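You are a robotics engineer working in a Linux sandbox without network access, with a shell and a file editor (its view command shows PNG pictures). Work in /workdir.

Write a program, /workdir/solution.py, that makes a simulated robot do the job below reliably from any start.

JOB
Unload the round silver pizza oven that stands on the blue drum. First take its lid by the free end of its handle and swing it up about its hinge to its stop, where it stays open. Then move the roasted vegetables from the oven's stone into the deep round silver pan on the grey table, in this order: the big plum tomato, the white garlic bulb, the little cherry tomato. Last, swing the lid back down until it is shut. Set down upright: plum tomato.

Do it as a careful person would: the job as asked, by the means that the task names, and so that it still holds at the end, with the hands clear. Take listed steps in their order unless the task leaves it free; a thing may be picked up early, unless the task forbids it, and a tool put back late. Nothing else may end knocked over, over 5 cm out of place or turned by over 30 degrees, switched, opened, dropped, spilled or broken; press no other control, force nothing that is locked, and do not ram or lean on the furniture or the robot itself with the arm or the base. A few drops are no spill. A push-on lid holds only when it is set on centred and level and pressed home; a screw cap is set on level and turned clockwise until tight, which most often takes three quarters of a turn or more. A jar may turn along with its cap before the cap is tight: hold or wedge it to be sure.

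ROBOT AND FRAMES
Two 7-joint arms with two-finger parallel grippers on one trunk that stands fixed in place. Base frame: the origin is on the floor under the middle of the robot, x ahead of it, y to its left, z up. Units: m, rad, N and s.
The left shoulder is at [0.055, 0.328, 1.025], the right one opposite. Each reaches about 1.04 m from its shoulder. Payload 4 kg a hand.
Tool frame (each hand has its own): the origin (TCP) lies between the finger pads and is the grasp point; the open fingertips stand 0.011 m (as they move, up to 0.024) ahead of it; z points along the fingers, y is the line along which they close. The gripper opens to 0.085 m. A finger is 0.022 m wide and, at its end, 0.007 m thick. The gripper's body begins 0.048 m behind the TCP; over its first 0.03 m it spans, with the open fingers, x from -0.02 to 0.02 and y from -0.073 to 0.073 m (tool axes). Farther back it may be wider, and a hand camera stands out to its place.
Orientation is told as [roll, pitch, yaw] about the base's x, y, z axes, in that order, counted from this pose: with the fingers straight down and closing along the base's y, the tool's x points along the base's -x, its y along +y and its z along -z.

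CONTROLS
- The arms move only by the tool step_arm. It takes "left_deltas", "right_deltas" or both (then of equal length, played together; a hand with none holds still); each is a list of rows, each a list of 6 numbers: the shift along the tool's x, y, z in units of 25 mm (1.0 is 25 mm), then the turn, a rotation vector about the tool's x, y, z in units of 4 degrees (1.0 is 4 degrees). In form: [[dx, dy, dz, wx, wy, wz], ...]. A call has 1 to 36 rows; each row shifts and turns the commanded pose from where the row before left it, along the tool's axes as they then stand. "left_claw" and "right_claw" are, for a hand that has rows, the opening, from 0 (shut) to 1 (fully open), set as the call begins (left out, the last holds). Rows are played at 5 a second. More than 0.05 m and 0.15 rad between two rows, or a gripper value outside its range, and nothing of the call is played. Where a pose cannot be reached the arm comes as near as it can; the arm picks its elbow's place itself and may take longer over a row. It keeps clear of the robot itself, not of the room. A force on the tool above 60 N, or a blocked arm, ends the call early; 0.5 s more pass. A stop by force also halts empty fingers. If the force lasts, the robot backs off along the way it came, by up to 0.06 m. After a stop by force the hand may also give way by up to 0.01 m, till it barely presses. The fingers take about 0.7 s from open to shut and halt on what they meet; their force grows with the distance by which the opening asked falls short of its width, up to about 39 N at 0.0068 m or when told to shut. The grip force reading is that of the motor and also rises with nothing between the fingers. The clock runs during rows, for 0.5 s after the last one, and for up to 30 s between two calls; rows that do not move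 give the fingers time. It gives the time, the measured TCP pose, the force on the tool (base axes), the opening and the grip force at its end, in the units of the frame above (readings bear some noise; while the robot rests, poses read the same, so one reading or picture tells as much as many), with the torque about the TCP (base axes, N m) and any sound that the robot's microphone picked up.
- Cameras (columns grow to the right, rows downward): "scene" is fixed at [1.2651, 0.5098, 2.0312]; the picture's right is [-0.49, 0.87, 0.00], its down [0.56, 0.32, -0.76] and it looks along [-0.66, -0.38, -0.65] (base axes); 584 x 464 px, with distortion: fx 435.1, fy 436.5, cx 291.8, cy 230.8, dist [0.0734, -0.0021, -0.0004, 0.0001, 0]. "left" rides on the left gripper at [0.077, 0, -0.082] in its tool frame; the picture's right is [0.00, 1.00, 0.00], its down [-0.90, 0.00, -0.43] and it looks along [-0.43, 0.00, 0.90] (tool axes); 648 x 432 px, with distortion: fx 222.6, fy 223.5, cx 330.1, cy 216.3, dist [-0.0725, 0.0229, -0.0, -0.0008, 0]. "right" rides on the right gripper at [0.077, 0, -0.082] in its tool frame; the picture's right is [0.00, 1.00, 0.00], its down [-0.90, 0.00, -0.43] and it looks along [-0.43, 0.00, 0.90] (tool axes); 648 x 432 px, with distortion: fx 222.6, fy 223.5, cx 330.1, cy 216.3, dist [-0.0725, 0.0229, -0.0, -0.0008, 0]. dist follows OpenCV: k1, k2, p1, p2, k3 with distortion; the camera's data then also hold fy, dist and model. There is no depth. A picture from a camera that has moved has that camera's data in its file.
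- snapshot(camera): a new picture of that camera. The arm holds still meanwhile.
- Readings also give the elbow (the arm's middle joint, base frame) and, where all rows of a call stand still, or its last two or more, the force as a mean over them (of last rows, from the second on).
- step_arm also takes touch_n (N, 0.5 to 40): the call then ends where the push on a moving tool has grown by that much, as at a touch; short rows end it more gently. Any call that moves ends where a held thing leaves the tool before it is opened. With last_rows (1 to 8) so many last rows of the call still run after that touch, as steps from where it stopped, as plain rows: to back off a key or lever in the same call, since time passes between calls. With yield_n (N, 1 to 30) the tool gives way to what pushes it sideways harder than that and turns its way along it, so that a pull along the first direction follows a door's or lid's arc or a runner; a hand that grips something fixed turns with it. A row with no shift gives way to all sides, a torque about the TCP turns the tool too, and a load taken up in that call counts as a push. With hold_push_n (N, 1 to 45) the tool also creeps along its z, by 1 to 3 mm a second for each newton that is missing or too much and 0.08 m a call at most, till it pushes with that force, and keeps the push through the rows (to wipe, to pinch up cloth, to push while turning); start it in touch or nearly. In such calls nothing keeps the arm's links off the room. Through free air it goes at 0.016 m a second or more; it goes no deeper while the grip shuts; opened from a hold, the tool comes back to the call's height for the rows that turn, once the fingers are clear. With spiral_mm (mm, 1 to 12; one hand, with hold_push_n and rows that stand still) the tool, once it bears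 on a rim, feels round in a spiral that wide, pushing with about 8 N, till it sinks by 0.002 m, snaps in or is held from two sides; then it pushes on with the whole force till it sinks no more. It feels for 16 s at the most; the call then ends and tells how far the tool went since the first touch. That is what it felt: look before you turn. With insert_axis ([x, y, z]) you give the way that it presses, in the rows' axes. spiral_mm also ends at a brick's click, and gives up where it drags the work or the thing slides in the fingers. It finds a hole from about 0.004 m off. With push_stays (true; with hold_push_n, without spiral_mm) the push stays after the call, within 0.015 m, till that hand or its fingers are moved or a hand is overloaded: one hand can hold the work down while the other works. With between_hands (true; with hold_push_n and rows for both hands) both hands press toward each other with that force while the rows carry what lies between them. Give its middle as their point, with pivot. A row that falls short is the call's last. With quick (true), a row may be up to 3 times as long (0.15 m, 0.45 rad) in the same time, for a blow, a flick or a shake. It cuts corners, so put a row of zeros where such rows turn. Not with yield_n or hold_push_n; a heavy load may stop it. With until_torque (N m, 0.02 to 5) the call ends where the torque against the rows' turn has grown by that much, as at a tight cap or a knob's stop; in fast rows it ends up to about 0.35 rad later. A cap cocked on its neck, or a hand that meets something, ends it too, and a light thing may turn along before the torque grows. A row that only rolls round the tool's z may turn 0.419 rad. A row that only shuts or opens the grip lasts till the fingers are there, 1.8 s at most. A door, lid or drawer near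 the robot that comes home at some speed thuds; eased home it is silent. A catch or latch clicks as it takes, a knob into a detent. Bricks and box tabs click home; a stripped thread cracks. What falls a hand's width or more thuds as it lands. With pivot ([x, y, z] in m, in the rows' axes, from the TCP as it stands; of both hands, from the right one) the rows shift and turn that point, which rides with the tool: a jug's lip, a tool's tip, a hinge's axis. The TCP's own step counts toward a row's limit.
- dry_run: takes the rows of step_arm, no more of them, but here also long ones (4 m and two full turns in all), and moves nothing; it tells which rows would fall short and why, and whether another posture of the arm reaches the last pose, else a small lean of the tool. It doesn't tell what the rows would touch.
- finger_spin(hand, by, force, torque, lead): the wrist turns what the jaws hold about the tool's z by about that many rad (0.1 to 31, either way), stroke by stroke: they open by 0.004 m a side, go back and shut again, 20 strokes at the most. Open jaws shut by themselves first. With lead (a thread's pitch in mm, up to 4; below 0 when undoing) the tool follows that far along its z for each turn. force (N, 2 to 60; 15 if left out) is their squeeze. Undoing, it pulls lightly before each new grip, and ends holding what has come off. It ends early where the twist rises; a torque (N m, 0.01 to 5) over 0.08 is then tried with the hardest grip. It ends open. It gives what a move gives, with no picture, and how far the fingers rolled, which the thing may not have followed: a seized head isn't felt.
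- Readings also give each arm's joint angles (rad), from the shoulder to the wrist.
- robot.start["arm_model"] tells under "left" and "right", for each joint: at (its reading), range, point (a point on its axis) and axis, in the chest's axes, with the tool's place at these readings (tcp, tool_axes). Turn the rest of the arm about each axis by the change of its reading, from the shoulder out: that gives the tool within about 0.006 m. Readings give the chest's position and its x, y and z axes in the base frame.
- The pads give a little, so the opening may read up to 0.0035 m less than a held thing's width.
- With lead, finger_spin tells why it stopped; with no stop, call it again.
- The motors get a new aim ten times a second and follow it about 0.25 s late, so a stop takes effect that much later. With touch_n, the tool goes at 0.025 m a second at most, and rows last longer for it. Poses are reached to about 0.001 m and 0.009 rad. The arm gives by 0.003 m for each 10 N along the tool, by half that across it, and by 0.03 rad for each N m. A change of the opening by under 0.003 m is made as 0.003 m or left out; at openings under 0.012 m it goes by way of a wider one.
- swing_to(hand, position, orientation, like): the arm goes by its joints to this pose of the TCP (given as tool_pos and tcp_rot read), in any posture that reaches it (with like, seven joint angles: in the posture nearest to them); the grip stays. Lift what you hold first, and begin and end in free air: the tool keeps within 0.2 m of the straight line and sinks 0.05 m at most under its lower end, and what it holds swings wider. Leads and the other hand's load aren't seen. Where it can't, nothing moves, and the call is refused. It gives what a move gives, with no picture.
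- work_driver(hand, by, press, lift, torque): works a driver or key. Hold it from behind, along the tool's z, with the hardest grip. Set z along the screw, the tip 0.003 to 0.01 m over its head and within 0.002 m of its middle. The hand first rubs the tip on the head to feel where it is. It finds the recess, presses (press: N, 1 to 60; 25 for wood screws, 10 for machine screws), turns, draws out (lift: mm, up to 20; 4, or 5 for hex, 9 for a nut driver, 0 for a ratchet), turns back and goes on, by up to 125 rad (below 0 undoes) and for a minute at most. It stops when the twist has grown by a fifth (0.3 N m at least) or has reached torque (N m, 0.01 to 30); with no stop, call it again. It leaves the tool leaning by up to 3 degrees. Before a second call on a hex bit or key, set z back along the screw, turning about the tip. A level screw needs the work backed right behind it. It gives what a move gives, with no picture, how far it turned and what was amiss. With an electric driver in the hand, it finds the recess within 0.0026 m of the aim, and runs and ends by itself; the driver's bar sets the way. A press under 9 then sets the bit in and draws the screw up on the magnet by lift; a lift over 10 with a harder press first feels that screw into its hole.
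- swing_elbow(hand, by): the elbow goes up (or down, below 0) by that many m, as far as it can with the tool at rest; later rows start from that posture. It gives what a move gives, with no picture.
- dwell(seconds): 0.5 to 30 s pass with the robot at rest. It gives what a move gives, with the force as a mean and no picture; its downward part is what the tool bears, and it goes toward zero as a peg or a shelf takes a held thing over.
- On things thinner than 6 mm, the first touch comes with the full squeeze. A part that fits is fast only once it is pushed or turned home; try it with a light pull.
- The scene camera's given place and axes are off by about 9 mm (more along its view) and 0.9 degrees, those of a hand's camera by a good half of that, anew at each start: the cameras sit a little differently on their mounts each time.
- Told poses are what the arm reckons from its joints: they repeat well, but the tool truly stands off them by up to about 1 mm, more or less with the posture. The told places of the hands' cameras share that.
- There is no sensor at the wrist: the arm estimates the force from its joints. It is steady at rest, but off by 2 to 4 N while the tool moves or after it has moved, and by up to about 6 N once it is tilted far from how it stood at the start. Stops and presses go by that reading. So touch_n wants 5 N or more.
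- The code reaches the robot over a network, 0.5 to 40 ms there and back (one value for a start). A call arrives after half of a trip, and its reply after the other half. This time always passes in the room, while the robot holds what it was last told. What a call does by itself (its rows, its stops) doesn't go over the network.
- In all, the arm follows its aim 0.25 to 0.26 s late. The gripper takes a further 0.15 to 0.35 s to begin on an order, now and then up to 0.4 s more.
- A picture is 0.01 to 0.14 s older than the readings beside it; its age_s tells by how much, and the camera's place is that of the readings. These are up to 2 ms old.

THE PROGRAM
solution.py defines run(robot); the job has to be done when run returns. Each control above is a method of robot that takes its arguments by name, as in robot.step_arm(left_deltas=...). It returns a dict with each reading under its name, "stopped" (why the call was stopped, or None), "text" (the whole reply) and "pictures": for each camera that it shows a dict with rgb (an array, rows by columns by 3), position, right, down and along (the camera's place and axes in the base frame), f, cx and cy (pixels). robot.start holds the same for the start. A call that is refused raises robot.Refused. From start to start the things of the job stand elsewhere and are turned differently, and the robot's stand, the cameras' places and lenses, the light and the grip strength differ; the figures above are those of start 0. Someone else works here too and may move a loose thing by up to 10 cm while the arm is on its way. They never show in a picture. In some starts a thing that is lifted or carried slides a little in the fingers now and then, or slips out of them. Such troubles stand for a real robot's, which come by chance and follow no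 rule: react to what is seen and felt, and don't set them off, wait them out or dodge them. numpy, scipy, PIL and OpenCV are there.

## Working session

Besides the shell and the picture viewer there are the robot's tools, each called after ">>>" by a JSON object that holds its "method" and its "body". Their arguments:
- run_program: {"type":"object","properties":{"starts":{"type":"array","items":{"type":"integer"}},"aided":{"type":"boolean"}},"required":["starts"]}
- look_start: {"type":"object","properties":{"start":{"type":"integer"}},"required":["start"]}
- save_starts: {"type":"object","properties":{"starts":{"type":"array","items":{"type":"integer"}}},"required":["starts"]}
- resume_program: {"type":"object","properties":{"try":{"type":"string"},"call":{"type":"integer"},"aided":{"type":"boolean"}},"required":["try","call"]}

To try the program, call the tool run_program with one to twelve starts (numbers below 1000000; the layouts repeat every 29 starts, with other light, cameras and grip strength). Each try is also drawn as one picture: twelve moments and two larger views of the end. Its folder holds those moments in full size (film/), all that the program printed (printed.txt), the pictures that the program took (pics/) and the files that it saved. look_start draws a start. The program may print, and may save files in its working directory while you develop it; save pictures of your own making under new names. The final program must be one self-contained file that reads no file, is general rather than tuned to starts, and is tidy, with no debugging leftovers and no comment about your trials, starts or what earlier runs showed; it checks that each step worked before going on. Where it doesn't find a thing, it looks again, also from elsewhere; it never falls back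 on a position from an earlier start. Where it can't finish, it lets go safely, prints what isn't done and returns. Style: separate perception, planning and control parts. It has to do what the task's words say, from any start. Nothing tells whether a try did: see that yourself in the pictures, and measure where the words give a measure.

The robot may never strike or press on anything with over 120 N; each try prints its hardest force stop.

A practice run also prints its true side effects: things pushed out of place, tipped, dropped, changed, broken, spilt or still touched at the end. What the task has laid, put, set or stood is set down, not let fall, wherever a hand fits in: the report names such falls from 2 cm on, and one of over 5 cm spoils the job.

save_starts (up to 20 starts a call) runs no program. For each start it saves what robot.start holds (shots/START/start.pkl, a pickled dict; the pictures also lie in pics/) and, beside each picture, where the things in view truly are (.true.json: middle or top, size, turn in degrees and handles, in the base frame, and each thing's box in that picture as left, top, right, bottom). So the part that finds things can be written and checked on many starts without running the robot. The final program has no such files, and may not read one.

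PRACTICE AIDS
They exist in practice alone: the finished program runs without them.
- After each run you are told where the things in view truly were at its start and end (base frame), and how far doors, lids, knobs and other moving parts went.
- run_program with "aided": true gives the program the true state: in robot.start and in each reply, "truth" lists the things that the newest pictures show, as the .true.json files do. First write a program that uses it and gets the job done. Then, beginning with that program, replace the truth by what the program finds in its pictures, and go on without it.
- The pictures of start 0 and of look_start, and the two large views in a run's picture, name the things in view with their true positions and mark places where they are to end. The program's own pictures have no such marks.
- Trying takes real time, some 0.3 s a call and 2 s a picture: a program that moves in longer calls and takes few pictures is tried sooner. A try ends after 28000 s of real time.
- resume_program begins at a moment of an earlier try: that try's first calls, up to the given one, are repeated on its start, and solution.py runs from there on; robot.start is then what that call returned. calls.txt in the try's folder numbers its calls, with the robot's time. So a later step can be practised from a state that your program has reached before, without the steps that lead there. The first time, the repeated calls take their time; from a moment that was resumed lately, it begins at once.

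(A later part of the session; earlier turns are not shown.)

```bash
cd /workdir; ls; ls dev runs; wc dev/*.py; cat dev/p1_model.py
```

```text
dev
pics
runs
shots
solution.py
start0
tab.py
dev:
aid.py
aid_lid.py
aid_truth.py
ba.py
build.sh
cam.py
e1.py
e2.py
e3.py
e4.py
e5.py
efit.py
g0.py
kin.py
mont.py
p1_model.py
p2_percep.py
p3_plan.py
p4_ctrl.py
plan0.py
room.py
sol.py
t.py
t2.py
t3.py
t4.py
t5.py
tt.py
xlib.py

runs:
003_start0
004_start0
005_start0
007_start0
008_start0
009_start0
010_start0
011_start0
012_start0
013_start0
014_start0
015_start0
015_start1
015_start26
015_start3
015_start7
015_start9
016_start3
017_start3
018_start3
018_start32
018_start9
019_start32
019_start4
    48    386   3090 dev/aid.py
     8     32    372 dev/aid_lid.py
     9     73    633 dev/aid_truth.py
    36    135   2008 dev/ba.py
    46    133   2407 dev/cam.py
    17     35    746 dev/e1.py
    27     84   1673 dev/e2.py
    34    114   2027 dev/e3.py
    16     44    888 dev/e4.py
    12     27    628 dev/e5.py
    49    159   3124 dev/efit.py
     6     26    311 dev/g0.py
    28     71   1668 dev/kin.py
    11     38    513 dev/mont.py
   169    857   6712 dev/p1_model.py
   359   2134  17686 dev/p2_percep.py
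   550   3416  29683 dev/p3_plan.py
   505   2225  22381 dev/p4_ctrl.py
    68    174   4350 dev/plan0.py
    26     80   1278 dev/room.py
  1583   8632  76462 dev/sol.py
     5     13    152 dev/t.py
     4     21    292 dev/t2.py
    15     59   1024 dev/t3.py
    12     52    790 dev/t4.py
    24     50   1257 dev/t5.py
    38    147   2131 dev/tt.py
    55    166   2763 dev/xlib.py
  3760  19383 187049 total
"""Unload the pizza oven: open its lid, move three vegetables to the pan, shut the lid.

The file has four parts: the shapes of the things, perception, planning and control.
Lengths are in metres and angles in radians; poses are in the robot's base frame.
"""
import copy
from contextlib import suppress
from dataclasses import dataclass, field, replace
from functools import reduce

import cv2
import numpy as np
from scipy.optimize import least_squares
from scipy.spatial.transform import Rotation

# ======================================================================================
# Shapes of the things
# ======================================================================================

UP = np.array([0.0, 0.0, 1.0])

# The oven, in its own frame: origin on the floor under its axis, x to its front, z up.
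HINGE = np.array([-0.269, 0.0, 1.073])
LID_STOP = np.radians(58.0)
LID_RADIUS, LID_FOOT = 0.252, 1.089
LID_SHOULDER_RADIUS, LID_SHOULDER_HEIGHT, LID_ROUNDING = 0.206, 1.173, 0.046
LID_TOP = LID_SHOULDER_HEIGHT + LID_ROUNDING
LID_RIM_RADIUS, LID_RIM_HEIGHT = 0.268, 1.075
LID_VENTS = np.array([[-0.112, -0.115, LID_TOP], [-0.150, -0.048, LID_TOP], [-0.167, 0.027, LID_TOP]])
HANDLE_ROOT = np.array([0.2787, -0.136, 1.0405])
HANDLE_END = np.array([0.3604, -0.136, 1.020])
HANDLE_RADIUS = 0.0135
BODY_RADIUS = 0.226
LABEL_HEIGHT, LABEL_HALF_HEIGHT, LABEL_HALF_ANGLE = 0.935, 0.034, 0.312
STONE_RADIUS, STONE_HEIGHT = 0.205, 1.044
FLANGE_INNER, FLANGE_OUTER, FLANGE_HEIGHT = 0.221, 0.246, 1.068
DRUM_RADIUS, DRUM_HEIGHT = 0.30, 0.88

PAN_RADIUS, PAN_RIM_HEIGHT, PAN_FLOOR = 0.178, 0.936, 0.909
TABLE_HEIGHT = 0.905

# The furniture round the oven as keep-out shapes, in a frame that has the oven's origin and
# runs along the walls. Boxes are (low corner, high corner), posts are (x, y, radius, top).
ROOM_TURN = np.radians(-127.0)
ROOM_BOXES = np.array([
    [[-0.17, 0.27, 0.0], [0.35, 1.10, TABLE_HEIGHT]],    # grey table
    [[-0.11, 0.67, 0.0], [0.19, 1.09, 1.24]],            # slicer
    [[0.35, -0.50, 0.0], [0.575, 1.60, 1.05]],           # counter
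    [[0.36, 0.21, 0.0], [0.50, 0.95, 1.095]],            # flat things on the counter
    [[0.495, 0.585, 0.0], [0.565, 0.815, 1.117]],        # roll of bags
    [[0.36, 0.95, 0.0], [0.62, 1.60, 1.25]],             # tub and crate
    [[-3.0, -1.00, 0.0], [3.0, -0.43, 3.0]],             # wall
    [[0.35, -0.50, 0.0], [0.55, -0.41, 3.0]],            # post in the wall
    [[-3.0, -0.50, 0.0], [-1.05, 0.35, 1.45]],           # bench along the wall
])
ROOM_POSTS = np.array([
    [0.468, -0.147, 0.095, 1.29], [0.435, 0.130, 0.05, 1.315],      # tub, stacked jars
    [0.515, 0.300, 0.05, 1.305], [0.510, 0.245, 0.025, 1.28],       # thermos and its handle
    [0.451, 0.386, 0.04, 1.16], [0.0, 0.0, DRUM_RADIUS, DRUM_HEIGHT],   # tin, drum
])
PAN_ZONE = np.array([[-0.30, 0.21, 0.0], [0.33, 0.73, PAN_RIM_HEIGHT]])     # wherever the pan may be

# The robot's own trunk, in the base frame.
TRUNK_BOXES = np.array([
    [[-0.12, -0.44, 0.0], [0.15, 0.44, 0.80]],           # plate under the arms
    [[-0.08, -0.04, 0.0], [0.0, 0.04, 1.50]],            # mast
    [[-0.11, -0.09, 1.46], [0.05, 0.09, 1.60]],          # head
    [[-2.00, -2.00, 0.0], [-0.40, 2.00, 3.00]],          # the unseen space behind it
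])


@dataclass(frozen=True)
class Kind:
    """A kind of vegetable; its body is close to an ellipsoid that rests on its foot."""
    name: str
    red: bool
    radius: float
    waist: float        # height of the widest part above the foot
    height: float       # with the stem
    grip: float         # the opening to ask for: it holds, and does not bruise
    upright: bool = False

    @property
    def opening(self):
        """The opening with which the fingers come to it."""
        return min(2 * self.radius + 0.03, 0.085)


PLUM = Kind("plum tomato", True, 0.0245, 0.024, 0.053, 0.041, upright=True)
GARLIC = Kind("garlic bulb", False, 0.028, 0.017, 0.051, 0.046)
CHERRY = Kind("cherry tomato", True, 0.015, 0.0135, 0.033, 0.0265)
VEGETABLES = (PLUM, GARLIC, CHERRY)


def unit(v):
    v = np.asarray(v, float)
    return v / np.maximum(np.linalg.norm(v, axis=-1, keepdims=True), 1e-12)


def turn(axis, angle):
    """Rotation matrix (or a stack of them) about an axis."""
    vector = unit(axis) * np.asarray(angle, float)[..., None]
    return Rotation.from_rotvec(vector.reshape(-1, 3)).as_matrix().reshape(vector.shape + (3,))


def frame(z, y):
    """Axes (as columns) with the given z and a y as near as may be to the given one."""
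    z = unit(z)
    y = unit(y - z * np.sum(y * z, axis=-1, keepdims=True))
    return np.stack([np.cross(y, z), y, z], axis=-1)


def heading(angle):
    angle = np.asarray(angle, float)
    return np.stack([np.cos(angle), np.sin(angle), np.zeros_like(angle)], axis=-1)


def level(point, height):
    """The point(s) moved to a height."""
    point = np.asarray(point, float)
    return np.concatenate([point[..., :2], np.full(point.shape[:-1] + (1,), height)], axis=-1)


def flat_distance(a, b):
    return np.linalg.norm(np.asarray(a)[..., :2] - np.asarray(b)[..., :2], axis=-1)


class Oven:
    """Where the oven stands and which way it faces."""

    def __init__(self, x, y, yaw):
        self.place = np.array([x, y, yaw], float)
        self.centre = np.array([x, y, 0.0])
        self.axes = turn(UP, yaw)
        self.front = self.axes[:, 0]
        self.hinge_axis = -self.axes[:, 1]
        self.hinge = self.point(HINGE)

    def point(self, local):
        return self.centre + np.asarray(local) @ self.axes.T

    def swung(self, points, angle):
        """Where points of the shut lid go when it is raised by the angle."""
        return self.hinge + (points - self.hinge) @ turn(self.hinge_axis, angle).T

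    def lid_point(self, local, angle):
        return self.swung(self.point(local), angle)

    def lid_angle(self, point, local):
        """The lid's angle that brings its point `local` nearest to `point`."""
        now, shut = point - self.hinge, local - HINGE
        return np.arctan2(now[2], now @ self.front) - np.arctan2(shut[2], shut[0])


@dataclass
class Vegetable:
    """A vegetable with the middle of its body and, where it was seen, the way its stem points."""
    kind: Kind
    centre: np.ndarray
    stem: np.ndarray = None

    def lean(self):
        return 0.0 if self.stem is None else np.arccos(np.clip(self.stem[2], -1.0, 1.0))

    def righting(self, most=np.radians(100.0)):
        """The turn towards upright, for a kind that has to stand so."""
        if not self.kind.upright or self.lean() < np.radians(8.0):
            return np.eye(3)
        return turn(np.cross(self.stem, UP), min(self.lean(), most))
```

```bash
cd /workdir; cat dev/p2_percep.py
```

```text
# ======================================================================================
# Perception
# ======================================================================================

# The hand camera as designed, and straight edges of one open finger (mm), in the tool frame.
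# Walking along an edge, the picture is brighter on the right.
CAMERA_PLACE = np.array([0.077, 0.0, -0.082])
CAMERA_AXES = frame([-0.4305, 0.0, 0.9026], np.array([-1.0, 0.0, 0.0]))
FINGER_EDGES = 0.001 * np.array([
    [-10.8, 42.6, 7.3, -10.8, 42.4, -25.2], [7.2, 42.3, 9.4, -6.1, 42.5, 10.1],
    [11.7, 43.5, -26.6, 11.3, 43.7, 5.7], [11.5, 48.7, -4.9, 11.5, 48.7, -26.4],
    [9.1, 44.9, 9.0, 9.2, 42.7, 9.0], [7.3, 55.6, -24.1, 7.0, 55.9, -4.2],
    [10.9, 47.9, -27.4, 10.9, 44.4, -27.2], [9.0, 64.2, -35.0, 8.8, 58.7, -32.8],
    [12.0, 72.3, -50.8, 13.7, 71.8, -41.3], [11.1, 73.6, -37.5, 11.2, 71.5, -35.6],
    [11.0, 14.6, -49.6, 11.0, 8.7, -49.5]]).reshape(-1, 2, 3)
FINGER_OUTLINE = 0.001 * np.array([
    [13, 41, 12], [13, 52, 12], [9, 60, -4], [9, 62, -25], [13, 78, -34], [13, 78, -58],
    [-12, 22, -58], [-12, 40, -30], [-12, 40, 12]])
FULL_GAP = 0.085


class View:
    """A picture with its camera. `axes` has the columns right, down and along."""

    def __init__(self, picture, gap=None):
        self.rgb = np.asarray(picture["rgb"])
        self.size = np.array(self.rgb.shape[1::-1])
        self.position = np.array(picture["position"], float)
        self.axes = Rotation.from_matrix(
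            np.column_stack([picture[k] for k in ("right", "down", "along")])).as_matrix()
        self.focal = np.array([picture["f"], picture.get("fy", picture["f"])])
        self.middle = np.array([picture["cx"], picture["cy"]])
        self.distortion = np.array(picture.get("dist", np.zeros(5)), float)
        self.gap = gap
        self.tone = np.sqrt(self.rgb.astype(np.float32) + 4.0)
        self.smooth = cv2.GaussianBlur(self.tone, (0, 0), 0.8)
        self.hidden = np.zeros(self.rgb.shape[:2], np.uint8)

    def placed(self, position, axes):
        other = copy.copy(self)
        other.position, other.axes = position, axes
        return other

    def corrected(self, mount):
        """The view with its camera shifted and turned by `mount`, in the camera's own axes."""
        return self.placed(self.position + self.axes @ mount[:3],
                           self.axes @ Rotation.from_rotvec(mount[3:]).as_matrix())

    def on_hand(self, mount):
        """The corrected view of a hand camera, with the fingers marked as hiding the scene."""
        view = self.corrected(mount)
        view.hidden = np.zeros_like(self.hidden)
        inside = self.placed(CAMERA_PLACE, CAMERA_AXES).corrected(mount)
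        closing = FULL_GAP - min(self.gap, FULL_GAP)
        drawn_in = np.array([0.0, -closing / 2, 0.013 * np.sqrt(closing / FULL_GAP)])
        for side in (1, -1):
            outline = inside.project((FINGER_OUTLINE + drawn_in) * [1, side, 1])
            cv2.fillPoly(view.hidden, [outline.round().astype(np.int32)], 1)
        view.hidden[int(inside.project(np.array([0.013, 0.0, -0.048]))[1]):] = 1
        return view

    def depth(self, points):
        return (points - self.position) @ self.axes[:, 2]

    def project(self, points):
        local = (points - self.position) @ self.axes
        flat = np.clip(local[..., :2] / np.maximum(local[..., 2:], 1e-3), -3.0, 3.0)
        x, y = flat[..., 0], flat[..., 1]
        r2 = x * x + y * y
        k1, k2, p1, p2, k3 = self.distortion
        gain = 1 + r2 * (k1 + r2 * (k2 + r2 * k3))
        bent = np.stack([x * gain + 2 * p1 * x * y + p2 * (r2 + 2 * x * x),
                         y * gain + 2 * p2 * x * y + p1 * (r2 + 2 * y * y)], axis=-1)
        return bent * self.focal + self.middle

    def rays(self, pixels):
        pixels = np.asarray(pixels, float)
        flat = cv2.undistortPointsIter(
            ((pixels - self.middle) / self.focal).reshape(-1, 1, 2), np.eye(3), self.distortion,
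            None, None, (cv2.TERM_CRITERIA_COUNT, 20, 0)).reshape(pixels.shape)
        return unit(flat @ self.axes[:, :2].T + self.axes[:, 2])

    def at_height(self, pixels, height):
        rays = self.rays(pixels)
        return self.position + rays * (height - self.position[2]) / rays[..., 2:]

    def shows(self, points, margin=3):
        pixels = self.project(points)
        inside = np.all((pixels > margin) & (pixels < self.size - 1 - margin), axis=-1)
        return inside & (self.depth(points) > 0.03) & (pick(self.hidden, pixels) == 0)


def pick(image, pixels):
    """The values of the nearest pixels."""
    columns = np.clip(pixels[..., 0] + 0.5, 0, image.shape[1] - 1).astype(int)
    rows = np.clip(pixels[..., 1] + 0.5, 0, image.shape[0] - 1).astype(int)
    return image[rows, columns]


def sample(image, pixels):
    """Interpolated values at a two-dimensional array of pixels."""
    return cv2.remap(image, pixels.astype(np.float32), None, cv2.INTER_LINEAR,
                     borderMode=cv2.BORDER_REPLICATE)


def normals_of(pixels):
    """Unit normals, to the right of the way, of curves given as pixels along axis -2."""
    way = unit(np.gradient(pixels, axis=-2))
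    return np.stack([-way[..., 1], way[..., 0]], axis=-1)


def edge_field(view, blur):
    """Per pixel, the edge's strength (0 to 1) times the cosine and sine of twice its angle."""
    tone = cv2.GaussianBlur(view.tone, (0, 0), blur)
    gx, gy = cv2.Scharr(tone, cv2.CV_32F, 1, 0) / 32, cv2.Scharr(tone, cv2.CV_32F, 0, 1) / 32
    double = np.stack([(gx * gx - gy * gy).sum(-1), (2 * gx * gy).sum(-1)], axis=-1)
    return double / (np.linalg.norm(double, axis=-1, keepdims=True) + (0.3 / blur) ** 2)


def edge_votes(view, edges, curves):
    """How well each point of the curves lies along an edge (-1 to 1), and which are in view."""
    pixels = view.project(curves)
    normal, edge = normals_of(pixels), pick(edges, pixels)
    vote = (edge[..., 0] * (normal[..., 0] ** 2 - normal[..., 1] ** 2)
            + edge[..., 1] * 2 * normal[..., 0] * normal[..., 1])
    shown = view.shows(curves)
    return np.where(vote > 0, vote ** 3, vote / 3) * shown, shown


def nearest_edges(view, pixels, normals, reach, signed):
    """For each pixel the offset along its normal to the likeliest edge, and that edge's contrast."""
    offsets = np.arange(-reach - 1.0, reach + 1.01, 0.25)
    line = sample(view.smooth, pixels[:, None] + offsets[:, None] * normals[:, None])
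    step = line[:, 6:] - line[:, :-6]
    contrast = step.sum(-1) / np.sqrt(3) if signed else np.linalg.norm(step, axis=-1)
    before, here, after = contrast[:, :-2], contrast[:, 1:-1], contrast[:, 2:]
    peak = here * ((here >= before) & (here > after))
    offsets = offsets[4:-4]
    best = np.argmax(np.minimum(peak, 2.0) * np.exp(-(offsets / reach) ** 2), axis=1)
    rows = np.arange(len(best))
    bend = np.minimum(before + after - 2 * here, -1e-6)[rows, best]
    return offsets[best] + 0.125 * (before - after)[rows, best] / bend, peak[rows, best]


def fit_edges(model, guess, spread, reaches, signed=False):
    """Adjust parameters until the model's curves lie on the pictures' edges.

    model(parameters) gives a list of (view, curve); `spread` is how far each parameter may be
    off its guess. Returns the parameters and, per curve, the counts (on an edge, in view).
    """
    guess, spread = np.asarray(guess, float), np.asarray(spread, float)
    best = guess.copy()
    for reach in reaches:
        matches, shown = [], []
        for view, curve in model(best):
            pixels = view.project(curve)
            normals = normals_of(pixels)
            offset, contrast = nearest_edges(view, pixels, normals, reach, signed)
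            shown.append(view.shows(curve))
            good = shown[-1] & (contrast > 0.25)
            matches.append((good, (pixels + offset[:, None] * normals)[good], normals[good]))

        def misses(parameters):
            return [np.sum((view.project(curve[good]) - edge) * normals, axis=1)
                    for (view, curve), (good, edge, normals) in zip(model(parameters), matches)]

        def residuals(parameters):
            miss = np.concatenate(misses(parameters)) / (reach / 4)
            return np.concatenate([np.sign(miss) * np.sqrt(np.log1p(miss ** 2)),
                                   (parameters - guess) / spread])

        best = least_squares(residuals, best, x_scale=spread, max_nfev=15).x
    return best, np.array([(np.sum(np.abs(miss) < 1.0), np.sum(seen))
                           for miss, seen in zip(misses(best), shown)])


def support(counts, least=1):
    """The share of the points in view that lie on an edge."""
    found, shown = counts.sum(axis=0)
    return found / max(shown, least)


# ---- outlines of the things, as a camera at `eye` sees them ----

def circle(centre, radius, height, count=120, start=0.0, sweep=2 * np.pi):
    angles = np.asarray(start)[..., None] + np.asarray(sweep)[..., None] * np.arange(count) / count
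    return level(centre, height)[..., None, :] + radius * heading(angles)


def near_arc(centre, radius, height, eye, count):
    """The part of a circle on an upright cylinder that faces the camera."""
    way = eye - centre
    half = 0.9 * np.arccos(np.clip(radius / flat_distance(eye, centre), 0.0, 0.9))
    return circle(centre, radius, height, count, np.arctan2(way[..., 1], way[..., 0]) - half, 2 * half)


def dome_outline(centre, eye, count):
    """Where the rounded shoulder of the shut lid stands against what is behind it."""
    way = eye - centre
    distance = np.maximum(flat_distance(eye, centre), 1e-3)[..., None]
    rise = eye[2] - LID_SHOULDER_HEIGHT
    side = np.arccos(np.minimum(LID_RADIUS / distance, 1.0))
    over = rise > LID_ROUNDING
    share = np.linspace(0.0, 1.0, count)
    around = side + share * (2 * np.pi - 2 * side) if over else (2 * share - 1) * side
    out = distance * np.cos(around) - LID_SHOULDER_RADIUS
    lean = np.arccos(np.minimum(LID_ROUNDING / np.hypot(out, rise), 1.0))
    slope = np.arctan2(rise, out) + (-lean if over else lean)
    radial = heading(np.arctan2(way[..., 1], way[..., 0])[..., None] + around)
    return (level(centre, LID_SHOULDER_HEIGHT)[..., None, :]
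            + (LID_SHOULDER_RADIUS + LID_ROUNDING * np.cos(slope))[..., None] * radial
            + LID_ROUNDING * np.sin(slope)[..., None] * UP)


def cylinder_outline(start, end, radius, eye, count=24):
    """The two sides and the two end rims of a cylinder."""
    axis = unit(end - start)
    off = eye - start - axis * ((eye - start) @ axis)
    towards = unit(off)
    across = np.cross(axis, towards)
    side = np.arccos(min(radius / max(np.linalg.norm(off), 1e-6), 1.0))
    curves = [np.linspace(start, end, count) + radius * (np.cos(side) * towards + sign * np.sin(side) * across)
              for sign in (1, -1)]
    for point, outward in ((start, -axis), (end, axis)):
        sweep = np.pi if (eye - point) @ outward > 0 else side
        angles = np.linspace(-sweep, sweep, count)[:, None] * 0.92
        curves.append(point + radius * (np.cos(angles) * towards + np.sin(angles) * across))
    return curves


def handle_outline(oven, angle, eye):
    return cylinder_outline(oven.lid_point(HANDLE_ROOT, angle), oven.lid_point(HANDLE_END, angle),
                            HANDLE_RADIUS, eye)


def label_outline(oven, scale=1.0):
    around = np.linspace(0.0, 2 * np.pi, 60)
    rise = LABEL_HEIGHT + scale * LABEL_HALF_HEIGHT * np.sin(around)
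    return oven.point(BODY_RADIUS * heading(scale * LABEL_HALF_ANGLE * np.cos(around)) + np.outer(rise, UP))


def shut_lid_outline(centre, eye, count=60):
    return [dome_outline(centre, eye, count),
            near_arc(centre, LID_RIM_RADIUS, LID_RIM_HEIGHT, eye, count // 2)]


# ---- the hand cameras ----

def calibrate_mount(views):
    """How a hand's camera sits on its mount, from the open fingers in its own pictures."""
    views = [view.placed(CAMERA_PLACE, CAMERA_AXES) for view in views]
    share = np.linspace(0.0, 1.0, 12)[:, None]
    finger = FINGER_EDGES[:, :1] + share * (FINGER_EDGES[:, 1:] - FINGER_EDGES[:, :1])
    curves = np.concatenate([finger, finger[:, ::-1] * [1, -1, 1]])
    steps = np.arange(-0.016, 0.0161, 0.0008)
    shifts = np.stack(np.meshgrid(steps, steps, 1.5 * steps[::2]), axis=-1).reshape(-1, 3)
    pixels = views[0].project(curves[:, 1::3] - (shifts @ CAMERA_AXES.T)[:, None, None])
    normals = normals_of(views[0].project(curves))[:, 1::3]
    votes = 0.0
    for view in views:
        grey = cv2.GaussianBlur(view.tone.mean(axis=2), (0, 0), 1.3)
        slope = np.stack(np.gradient(grey)[::-1], axis=-1)
        slope /= np.linalg.norm(slope, axis=-1, keepdims=True) + 0.15
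        votes = votes + np.sum(pick(slope, pixels) * normals, axis=(1, 2, 3))

    def model(mount):
        return [(seen, curve) for seen in (view.corrected(mount) for view in views) for curve in curves]

    guess = np.concatenate([shifts[np.argmax(votes)], np.zeros(3)])
    mount, counts = fit_edges(model, guess, [0.005] * 3 + [0.008] * 3, (3, 2, 1.5), signed=True)
    return mount, support(counts)


# ---- the oven ----

def colour_maps(view):
    """Per pixel, from 0 to 1: how far from grey, how blue and how red."""
    r, g, b = np.moveaxis(cv2.GaussianBlur(view.rgb, (0, 0), 1.2).astype(np.float32) + 6, -1, 0)
    most, least = np.maximum(np.maximum(r, g), b), np.minimum(np.minimum(r, g), b)
    return (np.clip(4 * (1 - least / most) - 1, 0, 1), np.clip(2 * np.log(b / r) - 0.6, 0, 1),
            np.clip(2.5 * np.log(r / np.maximum(g, b)) - 1, 0, 1))


def best_places(places, scores, apart, count):
    """The best-scoring places that lie apart from each other."""
    scores, chosen = scores.copy(), []
    while len(chosen) < count and np.isfinite(scores.max()):
        index = np.argmax(scores)
        chosen.append((places[index], scores[index]))
        scores[flat_distance(places, places[index]) < apart] = -np.inf
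    return chosen


def floor_grid(middle, reach, step):
    steps = np.arange(-reach, reach + step / 2, step)
    return level(middle, 0.0) + level(np.stack(np.meshgrid(steps, steps), axis=-1).reshape(-1, 2), 0.0)


def lid_scores(view, centres, blur):
    """How much the picture looks like the shut lid over the blue drum, for each centre."""
    edges = edge_field(view, blur)
    coloured, blue, _ = colour_maps(view)
    votes, shown = (np.concatenate(parts, axis=-1) for parts in zip(*(
        edge_votes(view, edges, curve) for curve in shut_lid_outline(centres, view.position))))
    top = np.concatenate([circle(centres, radius, LID_TOP, 12) for radius in (0.06, 0.12, 0.17)], axis=-2)
    rough = np.linalg.norm(edge_field(view, 3.0), axis=-1)
    drum = near_arc(centres, 0.285, 0.82, view.position, 12)

    def mean(image, points):
        seen = view.shows(points)
        return np.sum(pick(image, view.project(points)) * seen, axis=-1) / (seen.sum(axis=-1) + 4)

    return (votes.sum(axis=-1) / (0.6 * shown.sum(axis=-1) + 0.4 * shown.shape[-1])
            - 0.5 * mean(coloured + 0.5 * rough, top) + 0.15 * mean(blue, drum))


def facing_scores(view, centre, yaws):
    """How well the handle, the vents and the red label fit, for each way the oven may face."""
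    grey = view.smooth.mean(axis=2)
    edges = edge_field(view, 1.2)
    _, _, red = colour_maps(view)
    pixel_size = np.linalg.norm(view.position - level(centre, LID_TOP)) / view.focal[0]
    width = 2 * int(0.02 / pixel_size) + 3
    spots = cv2.dilate(np.clip((cv2.morphologyEx(grey, cv2.MORPH_BLACKHAT, np.ones((width, width))) - 0.8) / 2,
                               0, 1), np.ones((width // 2, width // 2)))
    scores = np.zeros(len(yaws))
    for index, yaw in enumerate(yaws):
        oven = Oven(centre[0], centre[1], yaw)
        vents, label = oven.point(LID_VENTS), label_outline(oven, 0.75)
        if view.position[2] > LID_TOP + 0.1:
            scores[index] += np.sum(pick(spots, view.project(vents)) * view.shows(vents)) / 3
        if (view.position - centre) @ oven.front > BODY_RADIUS:
            scores[index] += np.mean(pick(red, view.project(label)) * view.shows(label))
        sleeve = np.array(handle_outline(oven, 0.0, view.position))
        slack = floor_grid(np.zeros(3), 0.008, 0.004)[:, None, None]
        votes, _ = edge_votes(view, edges, sleeve + slack)
        bright = np.median(pick(grey, view.project(sleeve[:2].mean(axis=0) + slack[:, 0])), axis=1) / np.median(grey)
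        scores[index] += 1.5 * np.max(np.prod(np.clip(votes[:, :2].mean(axis=2) + 0.1, 0, 1), axis=1) ** 0.5
                                      * (0.6 + 0.4 * votes[:, 3].mean(axis=1)) * np.clip(bright, 0, 1.2) ** 2 / 1.44)
    return scores


def spot_oven(view):
    """Likely places of the shut oven in one picture, as (score, oven), the best first."""
    centres = floor_grid(np.array([0.3, 0.0, 0.0]), 1.2, 0.012)
    centres = centres[(flat_distance(centres, np.zeros(3)) > 0.45) & (flat_distance(centres, np.zeros(3)) < 1.4)]
    centres = centres[view.shows(level(centres, LID_TOP), margin=-150)]
    if not len(centres):
        return []
    yaws, found = np.radians(np.arange(0.0, 360.0, 1.5)), []
    for centre, _ in best_places(centres, lid_scores(view, centres, 2.0), 0.1, 3):
        near = floor_grid(centre, 0.015, 0.003)
        centre, score = best_places(near, lid_scores(view, near, 1.2), 0.0, 1)[0]
        facing = facing_scores(view, centre, yaws)
        for way, fits in best_places(heading(yaws), facing, 0.3, 2):
            found.append((score + 0.3 * fits, Oven(centre[0], centre[1], np.arctan2(way[1], way[0]))))
    return sorted(found, key=lambda entry: -entry[0])
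```

```bash
cd /workdir; cat dev/p4_ctrl.py
```

```text
# ======================================================================================
# Control
# ======================================================================================

SIDES = ("left", "right")
TOOL_DOWN = np.diag([-1.0, 1.0, -1.0])
ROW_SHIFT, ROW_TURN, MOST_ROWS = 0.025, np.radians(4.0), 36
LID_TOLERANCE = np.radians(1.5)


class Trouble(Exception):
    """A step did not work out."""


def other_side(side):
    return SIDES[side == SIDES[0]]


class Rig:
    """The robot's controls and readings, in terms of poses."""

    def __init__(self, robot):
        self.robot = robot
        self.reading = dict(robot.start)
        self.arms = {side: Arm(robot.start, side) for side in SIDES}
        self.aims = {side: self.pose(side) for side in SIDES}
        self.mounts = {side: np.zeros(6) for side in SIDES}

    def pose(self, side):
        return (np.array(self.reading[f"{side}_tool_pos"]),
                Rotation.from_euler("xyz", self.reading[f"{side}_tcp_rot"]).as_matrix() @ TOOL_DOWN)

    def joints(self, side):
        return np.array(self.reading[f"{side}_joint angles"])

    def gap(self, side):
        return self.reading[f"{side}_finger_gap"]

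    def holds(self, side):
        """Whether the fingers press on something."""
        return self.reading[f"{side}_grasp_force"] > 1.0 and self.gap(side) > 0.01

    def force(self, side):
        return np.array(self.reading[f"{side}_contact_force"])

    def call(self, control, **arguments):
        """Run a control; returns why it was stopped, if it was."""
        try:
            self.reading.update(getattr(self.robot, control)(**arguments))
        except self.robot.Refused as refusal:
            raise Trouble(f"the robot refused {control}: {refusal}") from refusal
        return self.reading["stopped"]

    def raw_view(self, camera):
        self.call("snapshot", camera=camera)
        return View(self.reading["pictures"][camera], self.gap(camera) if camera in SIDES else None)

    def view(self, camera):
        view = self.raw_view(camera)
        return view.on_hand(self.mounts[camera]) if camera in SIDES else view

    def play(self, side, poses, step=0.03, angle=0.09, loaded=False, **options):
        """Move the tool straight through the poses; returns why it was stopped, if it was.

        A `loaded` tool stands off its commanded pose, so the rows then start from that one.
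        """
        here, rows = self.aims[side] if loaded else self.pose(side), []
        for goal in poses:
            for pose in glide(here, goal, step, angle):
                rows.append([*((pose[0] - here[0]) @ here[1] / ROW_SHIFT).tolist(),
                             *(rotation_between(here[1], pose[1]) @ here[1] / ROW_TURN).tolist()])
                here = pose
        self.aims[side] = here
        for first in range(0, len(rows), MOST_ROWS):
            stopped = self.call("step_arm", **{f"{side}_deltas": rows[first:first + MOST_ROWS]}, **options)
            if stopped:
                self.aims[side] = self.pose(side)
                return stopped
        return None

    def move(self, side, poses, **options):
        """Move through free air and make sure of having arrived."""
        stopped = self.play(side, poses, **options)
        miss = np.linalg.norm(self.pose(side)[0] - poses[-1][0])
        if stopped or miss > 0.012:
            raise Trouble(f"the {side} hand stayed {miss:.3f} m short of its goal ({stopped or 'out of reach'})")

    def set_gap(self, side, gap):
        """Open or shut the fingers and give them time; returns the opening they came to."""
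        self.call("step_arm", **{f"{side}_deltas": [[0.0] * 6] * 3,
                                 f"{side}_claw": float(np.clip(gap / FULL_GAP, 0.0, 1.0))})
        for _ in range(4):
            before = self.gap(side)
            if abs(before - gap) < 0.0007:
                break
            self.call("dwell", seconds=0.5)
            if abs(self.gap(side) - before) < 0.0005:
                break
        return self.gap(side)

    def swing(self, side, joints):
        """Go to a posture by the joints; returns whether the robot did so."""
        position, axes, _, _ = self.arms[side].forward(joints[None])
        angles = Rotation.from_matrix(axes[0] @ TOOL_DOWN).as_euler("xyz")
        try:
            return not self.call("swing_to", hand=side, position=position[0].tolist(),
                                 orientation=angles.tolist(), like=joints.tolist())
        except Trouble:
            return False


class Job:
    """The steps of the job, each with its checks and its further attempts."""

    def __init__(self, robot):
        self.rig = Rig(robot)
        self.random = np.random.default_rng(0)
        self.world = None
        self.oven_views = []
        self.resting = set()
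        self.barred = {side: [] for side in SIDES}      # postures that the robot did not get to
        self.way_back = []                              # poses that lead a held thing back to its rest
        self.unsettled = set()                          # vegetables taken up and not yet set down

    # ---- getting the arms about ----

    def planner(self, side, alone=False):
        rig, other = self.rig, other_side(side)
        idle = None if alone else rig.arms[other].centres(rig.joints(other)[None], rig.gap(other))[0]
        return Planner(rig.arms[side], rig.joints(side), idle, self.barred[side], self.random)

    def make_room(self, side):
        """Draw the hand out of a tight place by short straight moves."""
        for _ in range(3):
            planner, gap = self.planner(side), self.rig.gap(side)
            if planner.arm_clearances(planner.joints[None], gap, self.world)[0, ON_HAND].min() > 0.012:
                return
            pose = planner.back_off(self.world, self.rig.pose(side), gap)
            if pose is None:
                return
            self.rig.play(side, [pose], step=0.015)

    def travel(self, plan):
        """Bring the arm to where the plan begins; returns whether it can go on from there."""
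        side = plan.side
        self.resting.discard(side)
        for _ in range(6):
            self.make_room(side)
            planner = self.planner(side)
            way = planner.route(self.world, plan.joints, 0.04) or planner.route(self.world, plan.joints, 0.02)
            if way is None:
                return False
            as_planned = all(self.swing_towards(side, joints) for joints in way[1:])
            if self.planner(side).can_begin(plan):
                return True
            if as_planned:
                break
        return False

    def swing_towards(self, side, goal):
        """Go to a posture in hops; returns whether the arm kept to them."""
        while True:
            hop = self.planner(side).hop(goal)
            if not self.rig.swing(side, hop):
                self.barred[side].append(hop)
                return False
            if np.abs(self.rig.joints(side) - hop).max() > 0.12:
                return False
            if np.allclose(hop, goal):
                return True

    def rest(self, side):
        if side in self.resting:
            return
        for _ in range(3):
            if any(self.travel(plan) for plan in self.planner(side).rest(self.world)[:2]):
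                self.resting.add(side)
                return
        raise Trouble(f"the {side} arm finds no way to a resting place")

    def begin(self, design, purpose, sole=True):
        """Choose the better arm for a motion and bring it to the motion's start; returns the plan.

        design(planner) gives the plans. For a `sole` motion the other arm goes to rest first.
        """
        for _ in range(5):
            plans = []
            for side in SIDES:
                in_the_way = other_side(side) not in self.resting
                plans += [replace(plan, cost=plan.cost + 0.5 * in_the_way)
                          for plan in design(self.planner(side, alone=sole and in_the_way))]
            plans.sort(key=lambda plan: plan.cost)
            if plans and sole and other_side(plans[0].side) not in self.resting:
                side = plans[0].side
                self.rest(other_side(side))
                plans = design(self.planner(side))
            for plan in plans[:2]:
                if self.travel(plan):
                    if abs(self.rig.gap(plan.side) - plan.stages[0].gap) > 0.002:
                        self.rig.set_gap(plan.side, plan.stages[0].gap)
                    return plan
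        raise Trouble(f"no arm finds a way {purpose}")

    def let_go(self):
        """Lead whatever is held back to where it rested, open the fingers and draw back."""
        rig = self.rig
        for side in SIDES:
            if rig.holds(side) and self.way_back:
                rig.play(side, self.way_back[:-1], step=0.015, angle=0.06)
                rig.play(side, self.way_back[-1:], step=0.005, angle=0.06)
            if rig.gap(side) < 0.058:
                rig.set_gap(side, min(rig.gap(side) + 0.035, FULL_GAP))
                rig.play(side, [backed(rig.pose(side), STAND_OFF)], step=0.015)
        self.way_back = []

    # ---- finding things ----

    def look_at(self, target, distances, rises, facing=None):
        """A hand camera's view of the target; `facing` is the side to see it from at best."""
        plan = self.begin(lambda planner: planner.look(self.world, target, distances, rises, facing),
                          "to have a look", sole=False)
        return self.rig.view(plan.side)

    def calibrate_cameras(self):
        for side in SIDES:
            mount, fit = calibrate_mount([View(self.rig.reading["pictures"][side])])
            self.rig.mounts[side] = mount

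    def locate_oven(self):
        guesses = spot_oven(View(self.rig.reading["pictures"]["scene"]))
        for _, guess in guesses[:3]:
            self.world = World(guess, doubt=0.045)
            self.oven_views = []
            for angle in (0.0, 0.8, -0.8):
                facing = turn(UP, angle) @ guess.front
                self.oven_views.append(self.look_at(guess.point([0.27, -0.08, 1.1]), (0.35, 0.5), (0.5, 1.2), facing))
                oven = find_shut_oven(self.oven_views, guess)
                if oven is not None:
                    self.world = World(oven)
                    return
        raise Trouble("the oven is not to be seen")

    def locate_pan(self):
        world = self.world
        for attempt in range(4):
            facing = heading(2.0 * attempt) if attempt else None
            view = self.look_at(world.table_middle(), (0.35, 0.55), (0.7, 1.5), facing)
            pan = find_pan(view, world.table_middle(), 0.3)
            if pan is not None:
                world.move_pan(pan)
                return
        raise Trouble("the pan is not to be seen")

    def survey(self, view, held=None):
        """Bring the places of the pan and the vegetables up to date; returns what the view showed."""
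        world = self.world
        pan = find_pan(view, world.pan, 0.13)
        if pan is not None:
            world.move_pan(pan)
        seen = find_vegetables(view, world, [kind for kind in VEGETABLES if kind is not held])
        world.vegetables.update(seen)
        return set(seen) | ({"pan"} if pan is not None else set())

    def locate(self, kind):
        """Look for a vegetable where it was last, then on the stone, in the pan and round about."""
        world = self.world
        stone = world.oven.point([0.0, 0.0, STONE_HEIGHT])
        last = [world.vegetables.pop(kind).centre] if kind in world.vegetables else []
        for attempt, target in enumerate(last + [stone, world.pan, stone, world.pan]):
            facing = heading(2.0 * attempt) if attempt > 2 else None
            if kind in self.survey(self.look_at(target, (0.28, 0.42), (0.7, 1.5), facing)):
                return
        raise Trouble(f"the {kind.name} is not to be seen")

    # ---- the lid ----

    def swing_lid(self, end):
        """Bring the lid to one end of its way."""
        for attempt in range(4):
            try:
                views = [self.rig.view(self.work_handle(end, 9.0 + 9.0 * attempt))]
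            except Trouble as trouble:
                print(f"Trying the lid again: {trouble}")
                self.let_go()
                views = [self.rig.view(side) for side in SIDES]
            self.locate_lid(views)
            if abs(self.world.lid_angle - end) < LID_TOLERANCE:
                self.world.lid_angle = end
                return
        raise Trouble("the lid does not go to its end")

    def locate_lid(self, views):
        """See how far the lid stands open, in these views or else in new ones."""
        world = self.world
        for angle in (world.lid_angle, 0.0, LID_STOP, None):
            found = find_lid_angle(views, world.oven)
            if found is not None:
                world.lid_angle = found
                return
            if angle is not None:
                views = [self.look_at(world.oven.lid_point(HANDLE_END, angle), (0.3, 0.5), (-0.2, 1.0), world.oven.front)]
        raise Trouble("the lid is not to be seen")

    def work_handle(self, end, firmness):
        """Take the handle, swing the lid, let go and draw back; returns the hand that did it."""
        rig, planned = self.rig, self.world.oven
        plan = self.begin(lambda planner: planner.swing_lid(self.world, end), "to swing the lid")
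        side = plan.side
        oven = refine_oven(self.oven_views, rig.view(side), planned, self.world.lid_angle)
        if oven is None:
            raise Trouble("the handle is not where it was expected")
        self.world.oven = oven
        poses = [(oven.point((position - planned.centre) @ planned.axes), oven.axes @ planned.axes.T @ axes)
                 for position, axes in plan.poses]
        rig.move(side, poses[:1])
        rig.move(side, poses[1:2], step=0.005, touch_n=15)
        if abs(rig.set_gap(side, 0.0) - 2 * HANDLE_RADIUS) > 0.005:
            raise Trouble("the fingers missed the handle")
        self.follow_arc(side, poses[1:-1], end, firmness)
        self.way_back = []
        rig.set_gap(side, HANDLE_GAP)
        rig.move(side, [backed(rig.pose(side), STAND_OFF)], step=0.02)
        return side

    def follow_arc(self, side, poses, end, firmness):
        """Lead the held handle along its arc, giving way sideways, till it bears on the end with `firmness` N."""
        rig, oven = self.rig, self.world.oven
        sense = 1.0 if end > 0 else -1.0
        held = (oven.lid_point(HANDLE_GRIP, end) - poses[-1][0]) @ poses[-1][1]
        give = np.zeros(3)

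        def advance(pose, step):
            nonlocal give
            stopped = rig.play(side, [(pose[0] + give, pose[1])], step=step, angle=0.06, loaded=True)
            if rig.gap(side) < 2 * HANDLE_RADIUS - 0.006:
                raise Trouble("the handle slipped out of the fingers")
            (position, axes), force = rig.pose(side), rig.force(side)
            self.world.lid_angle = float(np.clip(oven.lid_angle(position + axes @ held, HANDLE_GRIP), 0.0, LID_STOP))
            onward = sense * unit(np.cross(oven.hinge_axis, position - oven.hinge))
            sideways = force - onward * (force @ onward)
            give = give + 0.0002 * unit(sideways) * max(np.linalg.norm(sideways) - 6.0, 0.0)
            return stopped, -force @ onward

        def short_of_end(distance):
            angle = -sense * distance / np.linalg.norm((HANDLE_GRIP - HINGE)[::2])
            return oven.swung(poses[-1][0], angle), turn(oven.hinge_axis, angle) @ poses[-1][1]

        running = 0.0
        for pose in poses[1:-1] + [short_of_end(0.025)]:
            self.way_back.insert(0, rig.pose(side))
            stopped, running = advance(pose, 0.017)
            if stopped and advance(pose, 0.006)[0]:
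                raise Trouble("the lid does not move on")
        for distance in np.arange(0.02, -0.051, -0.005):
            before = rig.pose(side)[0]
            stopped, push = advance(short_of_end(distance), 0.003)
            if stopped or (np.linalg.norm(rig.pose(side)[0] - before) < 0.001 and push > max(running, 0.0) + firmness):
                break
        rig.play(side, [rig.pose(side)], step=0.005, loaded=True)

    # ---- the vegetables ----

    def settled(self, kind):
        thing = self.world.vegetables.get(kind)
        return (thing is not None and kind not in self.unsettled and self.world.in_pan(thing)
                and not (kind.upright and thing.lean() > np.radians(20.0)))

    def deliver(self, kind):
        """Bring one vegetable into the pan, from wherever it lies or comes to lie."""
        if self.world.pan is None:
            self.locate_pan()
        if kind not in self.world.vegetables:
            self.locate(kind)
        for _ in range(8):
            if self.settled(kind):
                return
            try:
                self.set_down(self.pick_up(kind), kind)
            except Trouble as trouble:
                print(f"Trying the {kind.name} again: {trouble}")
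                self.let_go()
                self.locate(kind)
        if not self.settled(kind):
            raise Trouble(f"the {kind.name} does not get into the pan")

    def pick_up(self, kind):
        """Take the vegetable and lift it; returns the plan that this began."""
        rig, world = self.rig, self.world
        for _ in range(4):
            planned = world.vegetables[kind]
            plan = self.begin(lambda planner: planner.transfer(world, planned), f"to the {kind.name}")
            if kind not in self.survey(rig.view(plan.side)):
                raise Trouble("it is not where it was")
            shift = world.vegetables[kind].centre - planned.centre
            if np.linalg.norm(shift) < 0.012:
                break
        else:
            raise Trouble("it does not stay in one place")
        side = plan.side
        hover, grip, lifted = ((position + shift, axes) for position, axes in plan.poses[:3])
        rig.move(side, [hover, backed(grip, 0.045)], step=0.02)
        rig.move(side, [grip], step=0.005, touch_n=8)
        self.survey(rig.view(side))
        if np.linalg.norm(world.vegetables[kind].centre - planned.centre - shift) > 0.007:
            rig.move(side, [hover], step=0.015)
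            raise Trouble("it does not lie between the fingers")
        self.unsettled.add(kind)
        self.way_back = [(grip[0] + 0.015 * UP, grip[1]), grip]
        rig.set_gap(side, kind.grip)
        self.check_hold(side)
        rig.move(side, [lifted], step=0.015)
        self.way_back.insert(0, lifted)
        self.check_hold(side)
        return plan

    def check_hold(self, side):
        if not self.rig.holds(side):
            raise Trouble("it is not between the fingers")

    def set_down(self, plan, kind):
        """Carry the held vegetable over the pan, lower it onto the pan's floor and let it go."""
        rig, world, side = self.rig, self.world, plan.side
        over = plan.poses[3]
        held = world.vegetables[kind]
        offset = (held.centre - self.way_back[-1][0]) @ self.way_back[-1][1]
        rig.move(side, [over], step=0.03, angle=0.08)
        self.way_back.insert(0, over)
        for _ in range(4):
            held = self.inspect(side, kind, offset)
            pan = world.pan
            plans = self.planner(side).set_down(world, held, rig.pose(side))
            if not plans:
                raise Trouble("there is no way down into the pan")
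            _, over, down, _ = plans[0].poses
            rig.move(side, [over, (down[0] + 0.025 * UP, down[1])], step=0.025)
            held = self.inspect(side, kind, offset)
            if flat_distance(world.pan, pan) < 0.015:
                break
            rig.move(side, [over], step=0.025)
        else:
            raise Trouble("the pan does not stay in one place")
        position, axes = rig.pose(side)
        drop = min(held.centre[2] - kind.waist - PAN_FLOOR, position[2] - down[0][2] + 0.003)
        rig.play(side, [(position - drop * UP, axes)], step=0.004, touch_n=5)
        self.check_hold(side)
        self.way_back = []
        rig.set_gap(side, kind.opening)
        self.unsettled.discard(kind)
        world.vegetables[kind] = Vegetable(kind, level(held.centre, PAN_FLOOR + kind.waist))
        rig.move(side, [backed(rig.pose(side), STAND_OFF)], step=0.015)
        if kind not in self.survey(rig.view(side)):
            self.locate(kind)

    def inspect(self, side, kind, offset):
        """Look at the held vegetable and at the pan under it; returns the vegetable."""
        self.check_hold(side)
        view = self.rig.view(side)
        self.survey(view, held=kind)
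        return find_held(view, kind, self.rig.pose(side), offset)

    def check_pan(self):
        """Look the pan over, and set right whatever is not as it should be."""
        seen = self.survey(self.look_at(self.world.pan, (0.28, 0.42), (0.9, 1.5)))
        for kind in VEGETABLES:
            if kind not in seen:
                self.locate(kind)
            self.deliver(kind)

    # ---- the whole job ----

    def open_oven(self):
        self.calibrate_cameras()
        self.locate_oven()
        self.swing_lid(LID_STOP)

    def clear_hands(self):
        for side in SIDES:
            self.rest(side)

    def attempt(self, what, step, *arguments):
        """Do one step; if it fails, let go safely and tell so. Returns whether it is done."""
        try:
            step(*arguments)
            return True
        except Trouble as trouble:
            print(f"Not done: {what} ({trouble}).")
        with suppress(Trouble):
            self.let_go()
        return False

    def run(self):
        if not self.attempt("opening the oven, and all that comes after it", self.open_oven):
            return
        done = [self.attempt(f"moving the {kind.name} into the pan", self.deliver, kind) for kind in VEGETABLES]
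        done.append(all(done) and self.attempt("the last check of the pan", self.check_pan))
        done.append(self.attempt("shutting the lid", self.swing_lid, 0.0))
        done.append(self.attempt("bringing the hands to rest", self.clear_hands))
        if all(done):
            print("Done: the vegetables are in the pan and the lid is shut.")


def run(robot):
    Job(robot).run()
```

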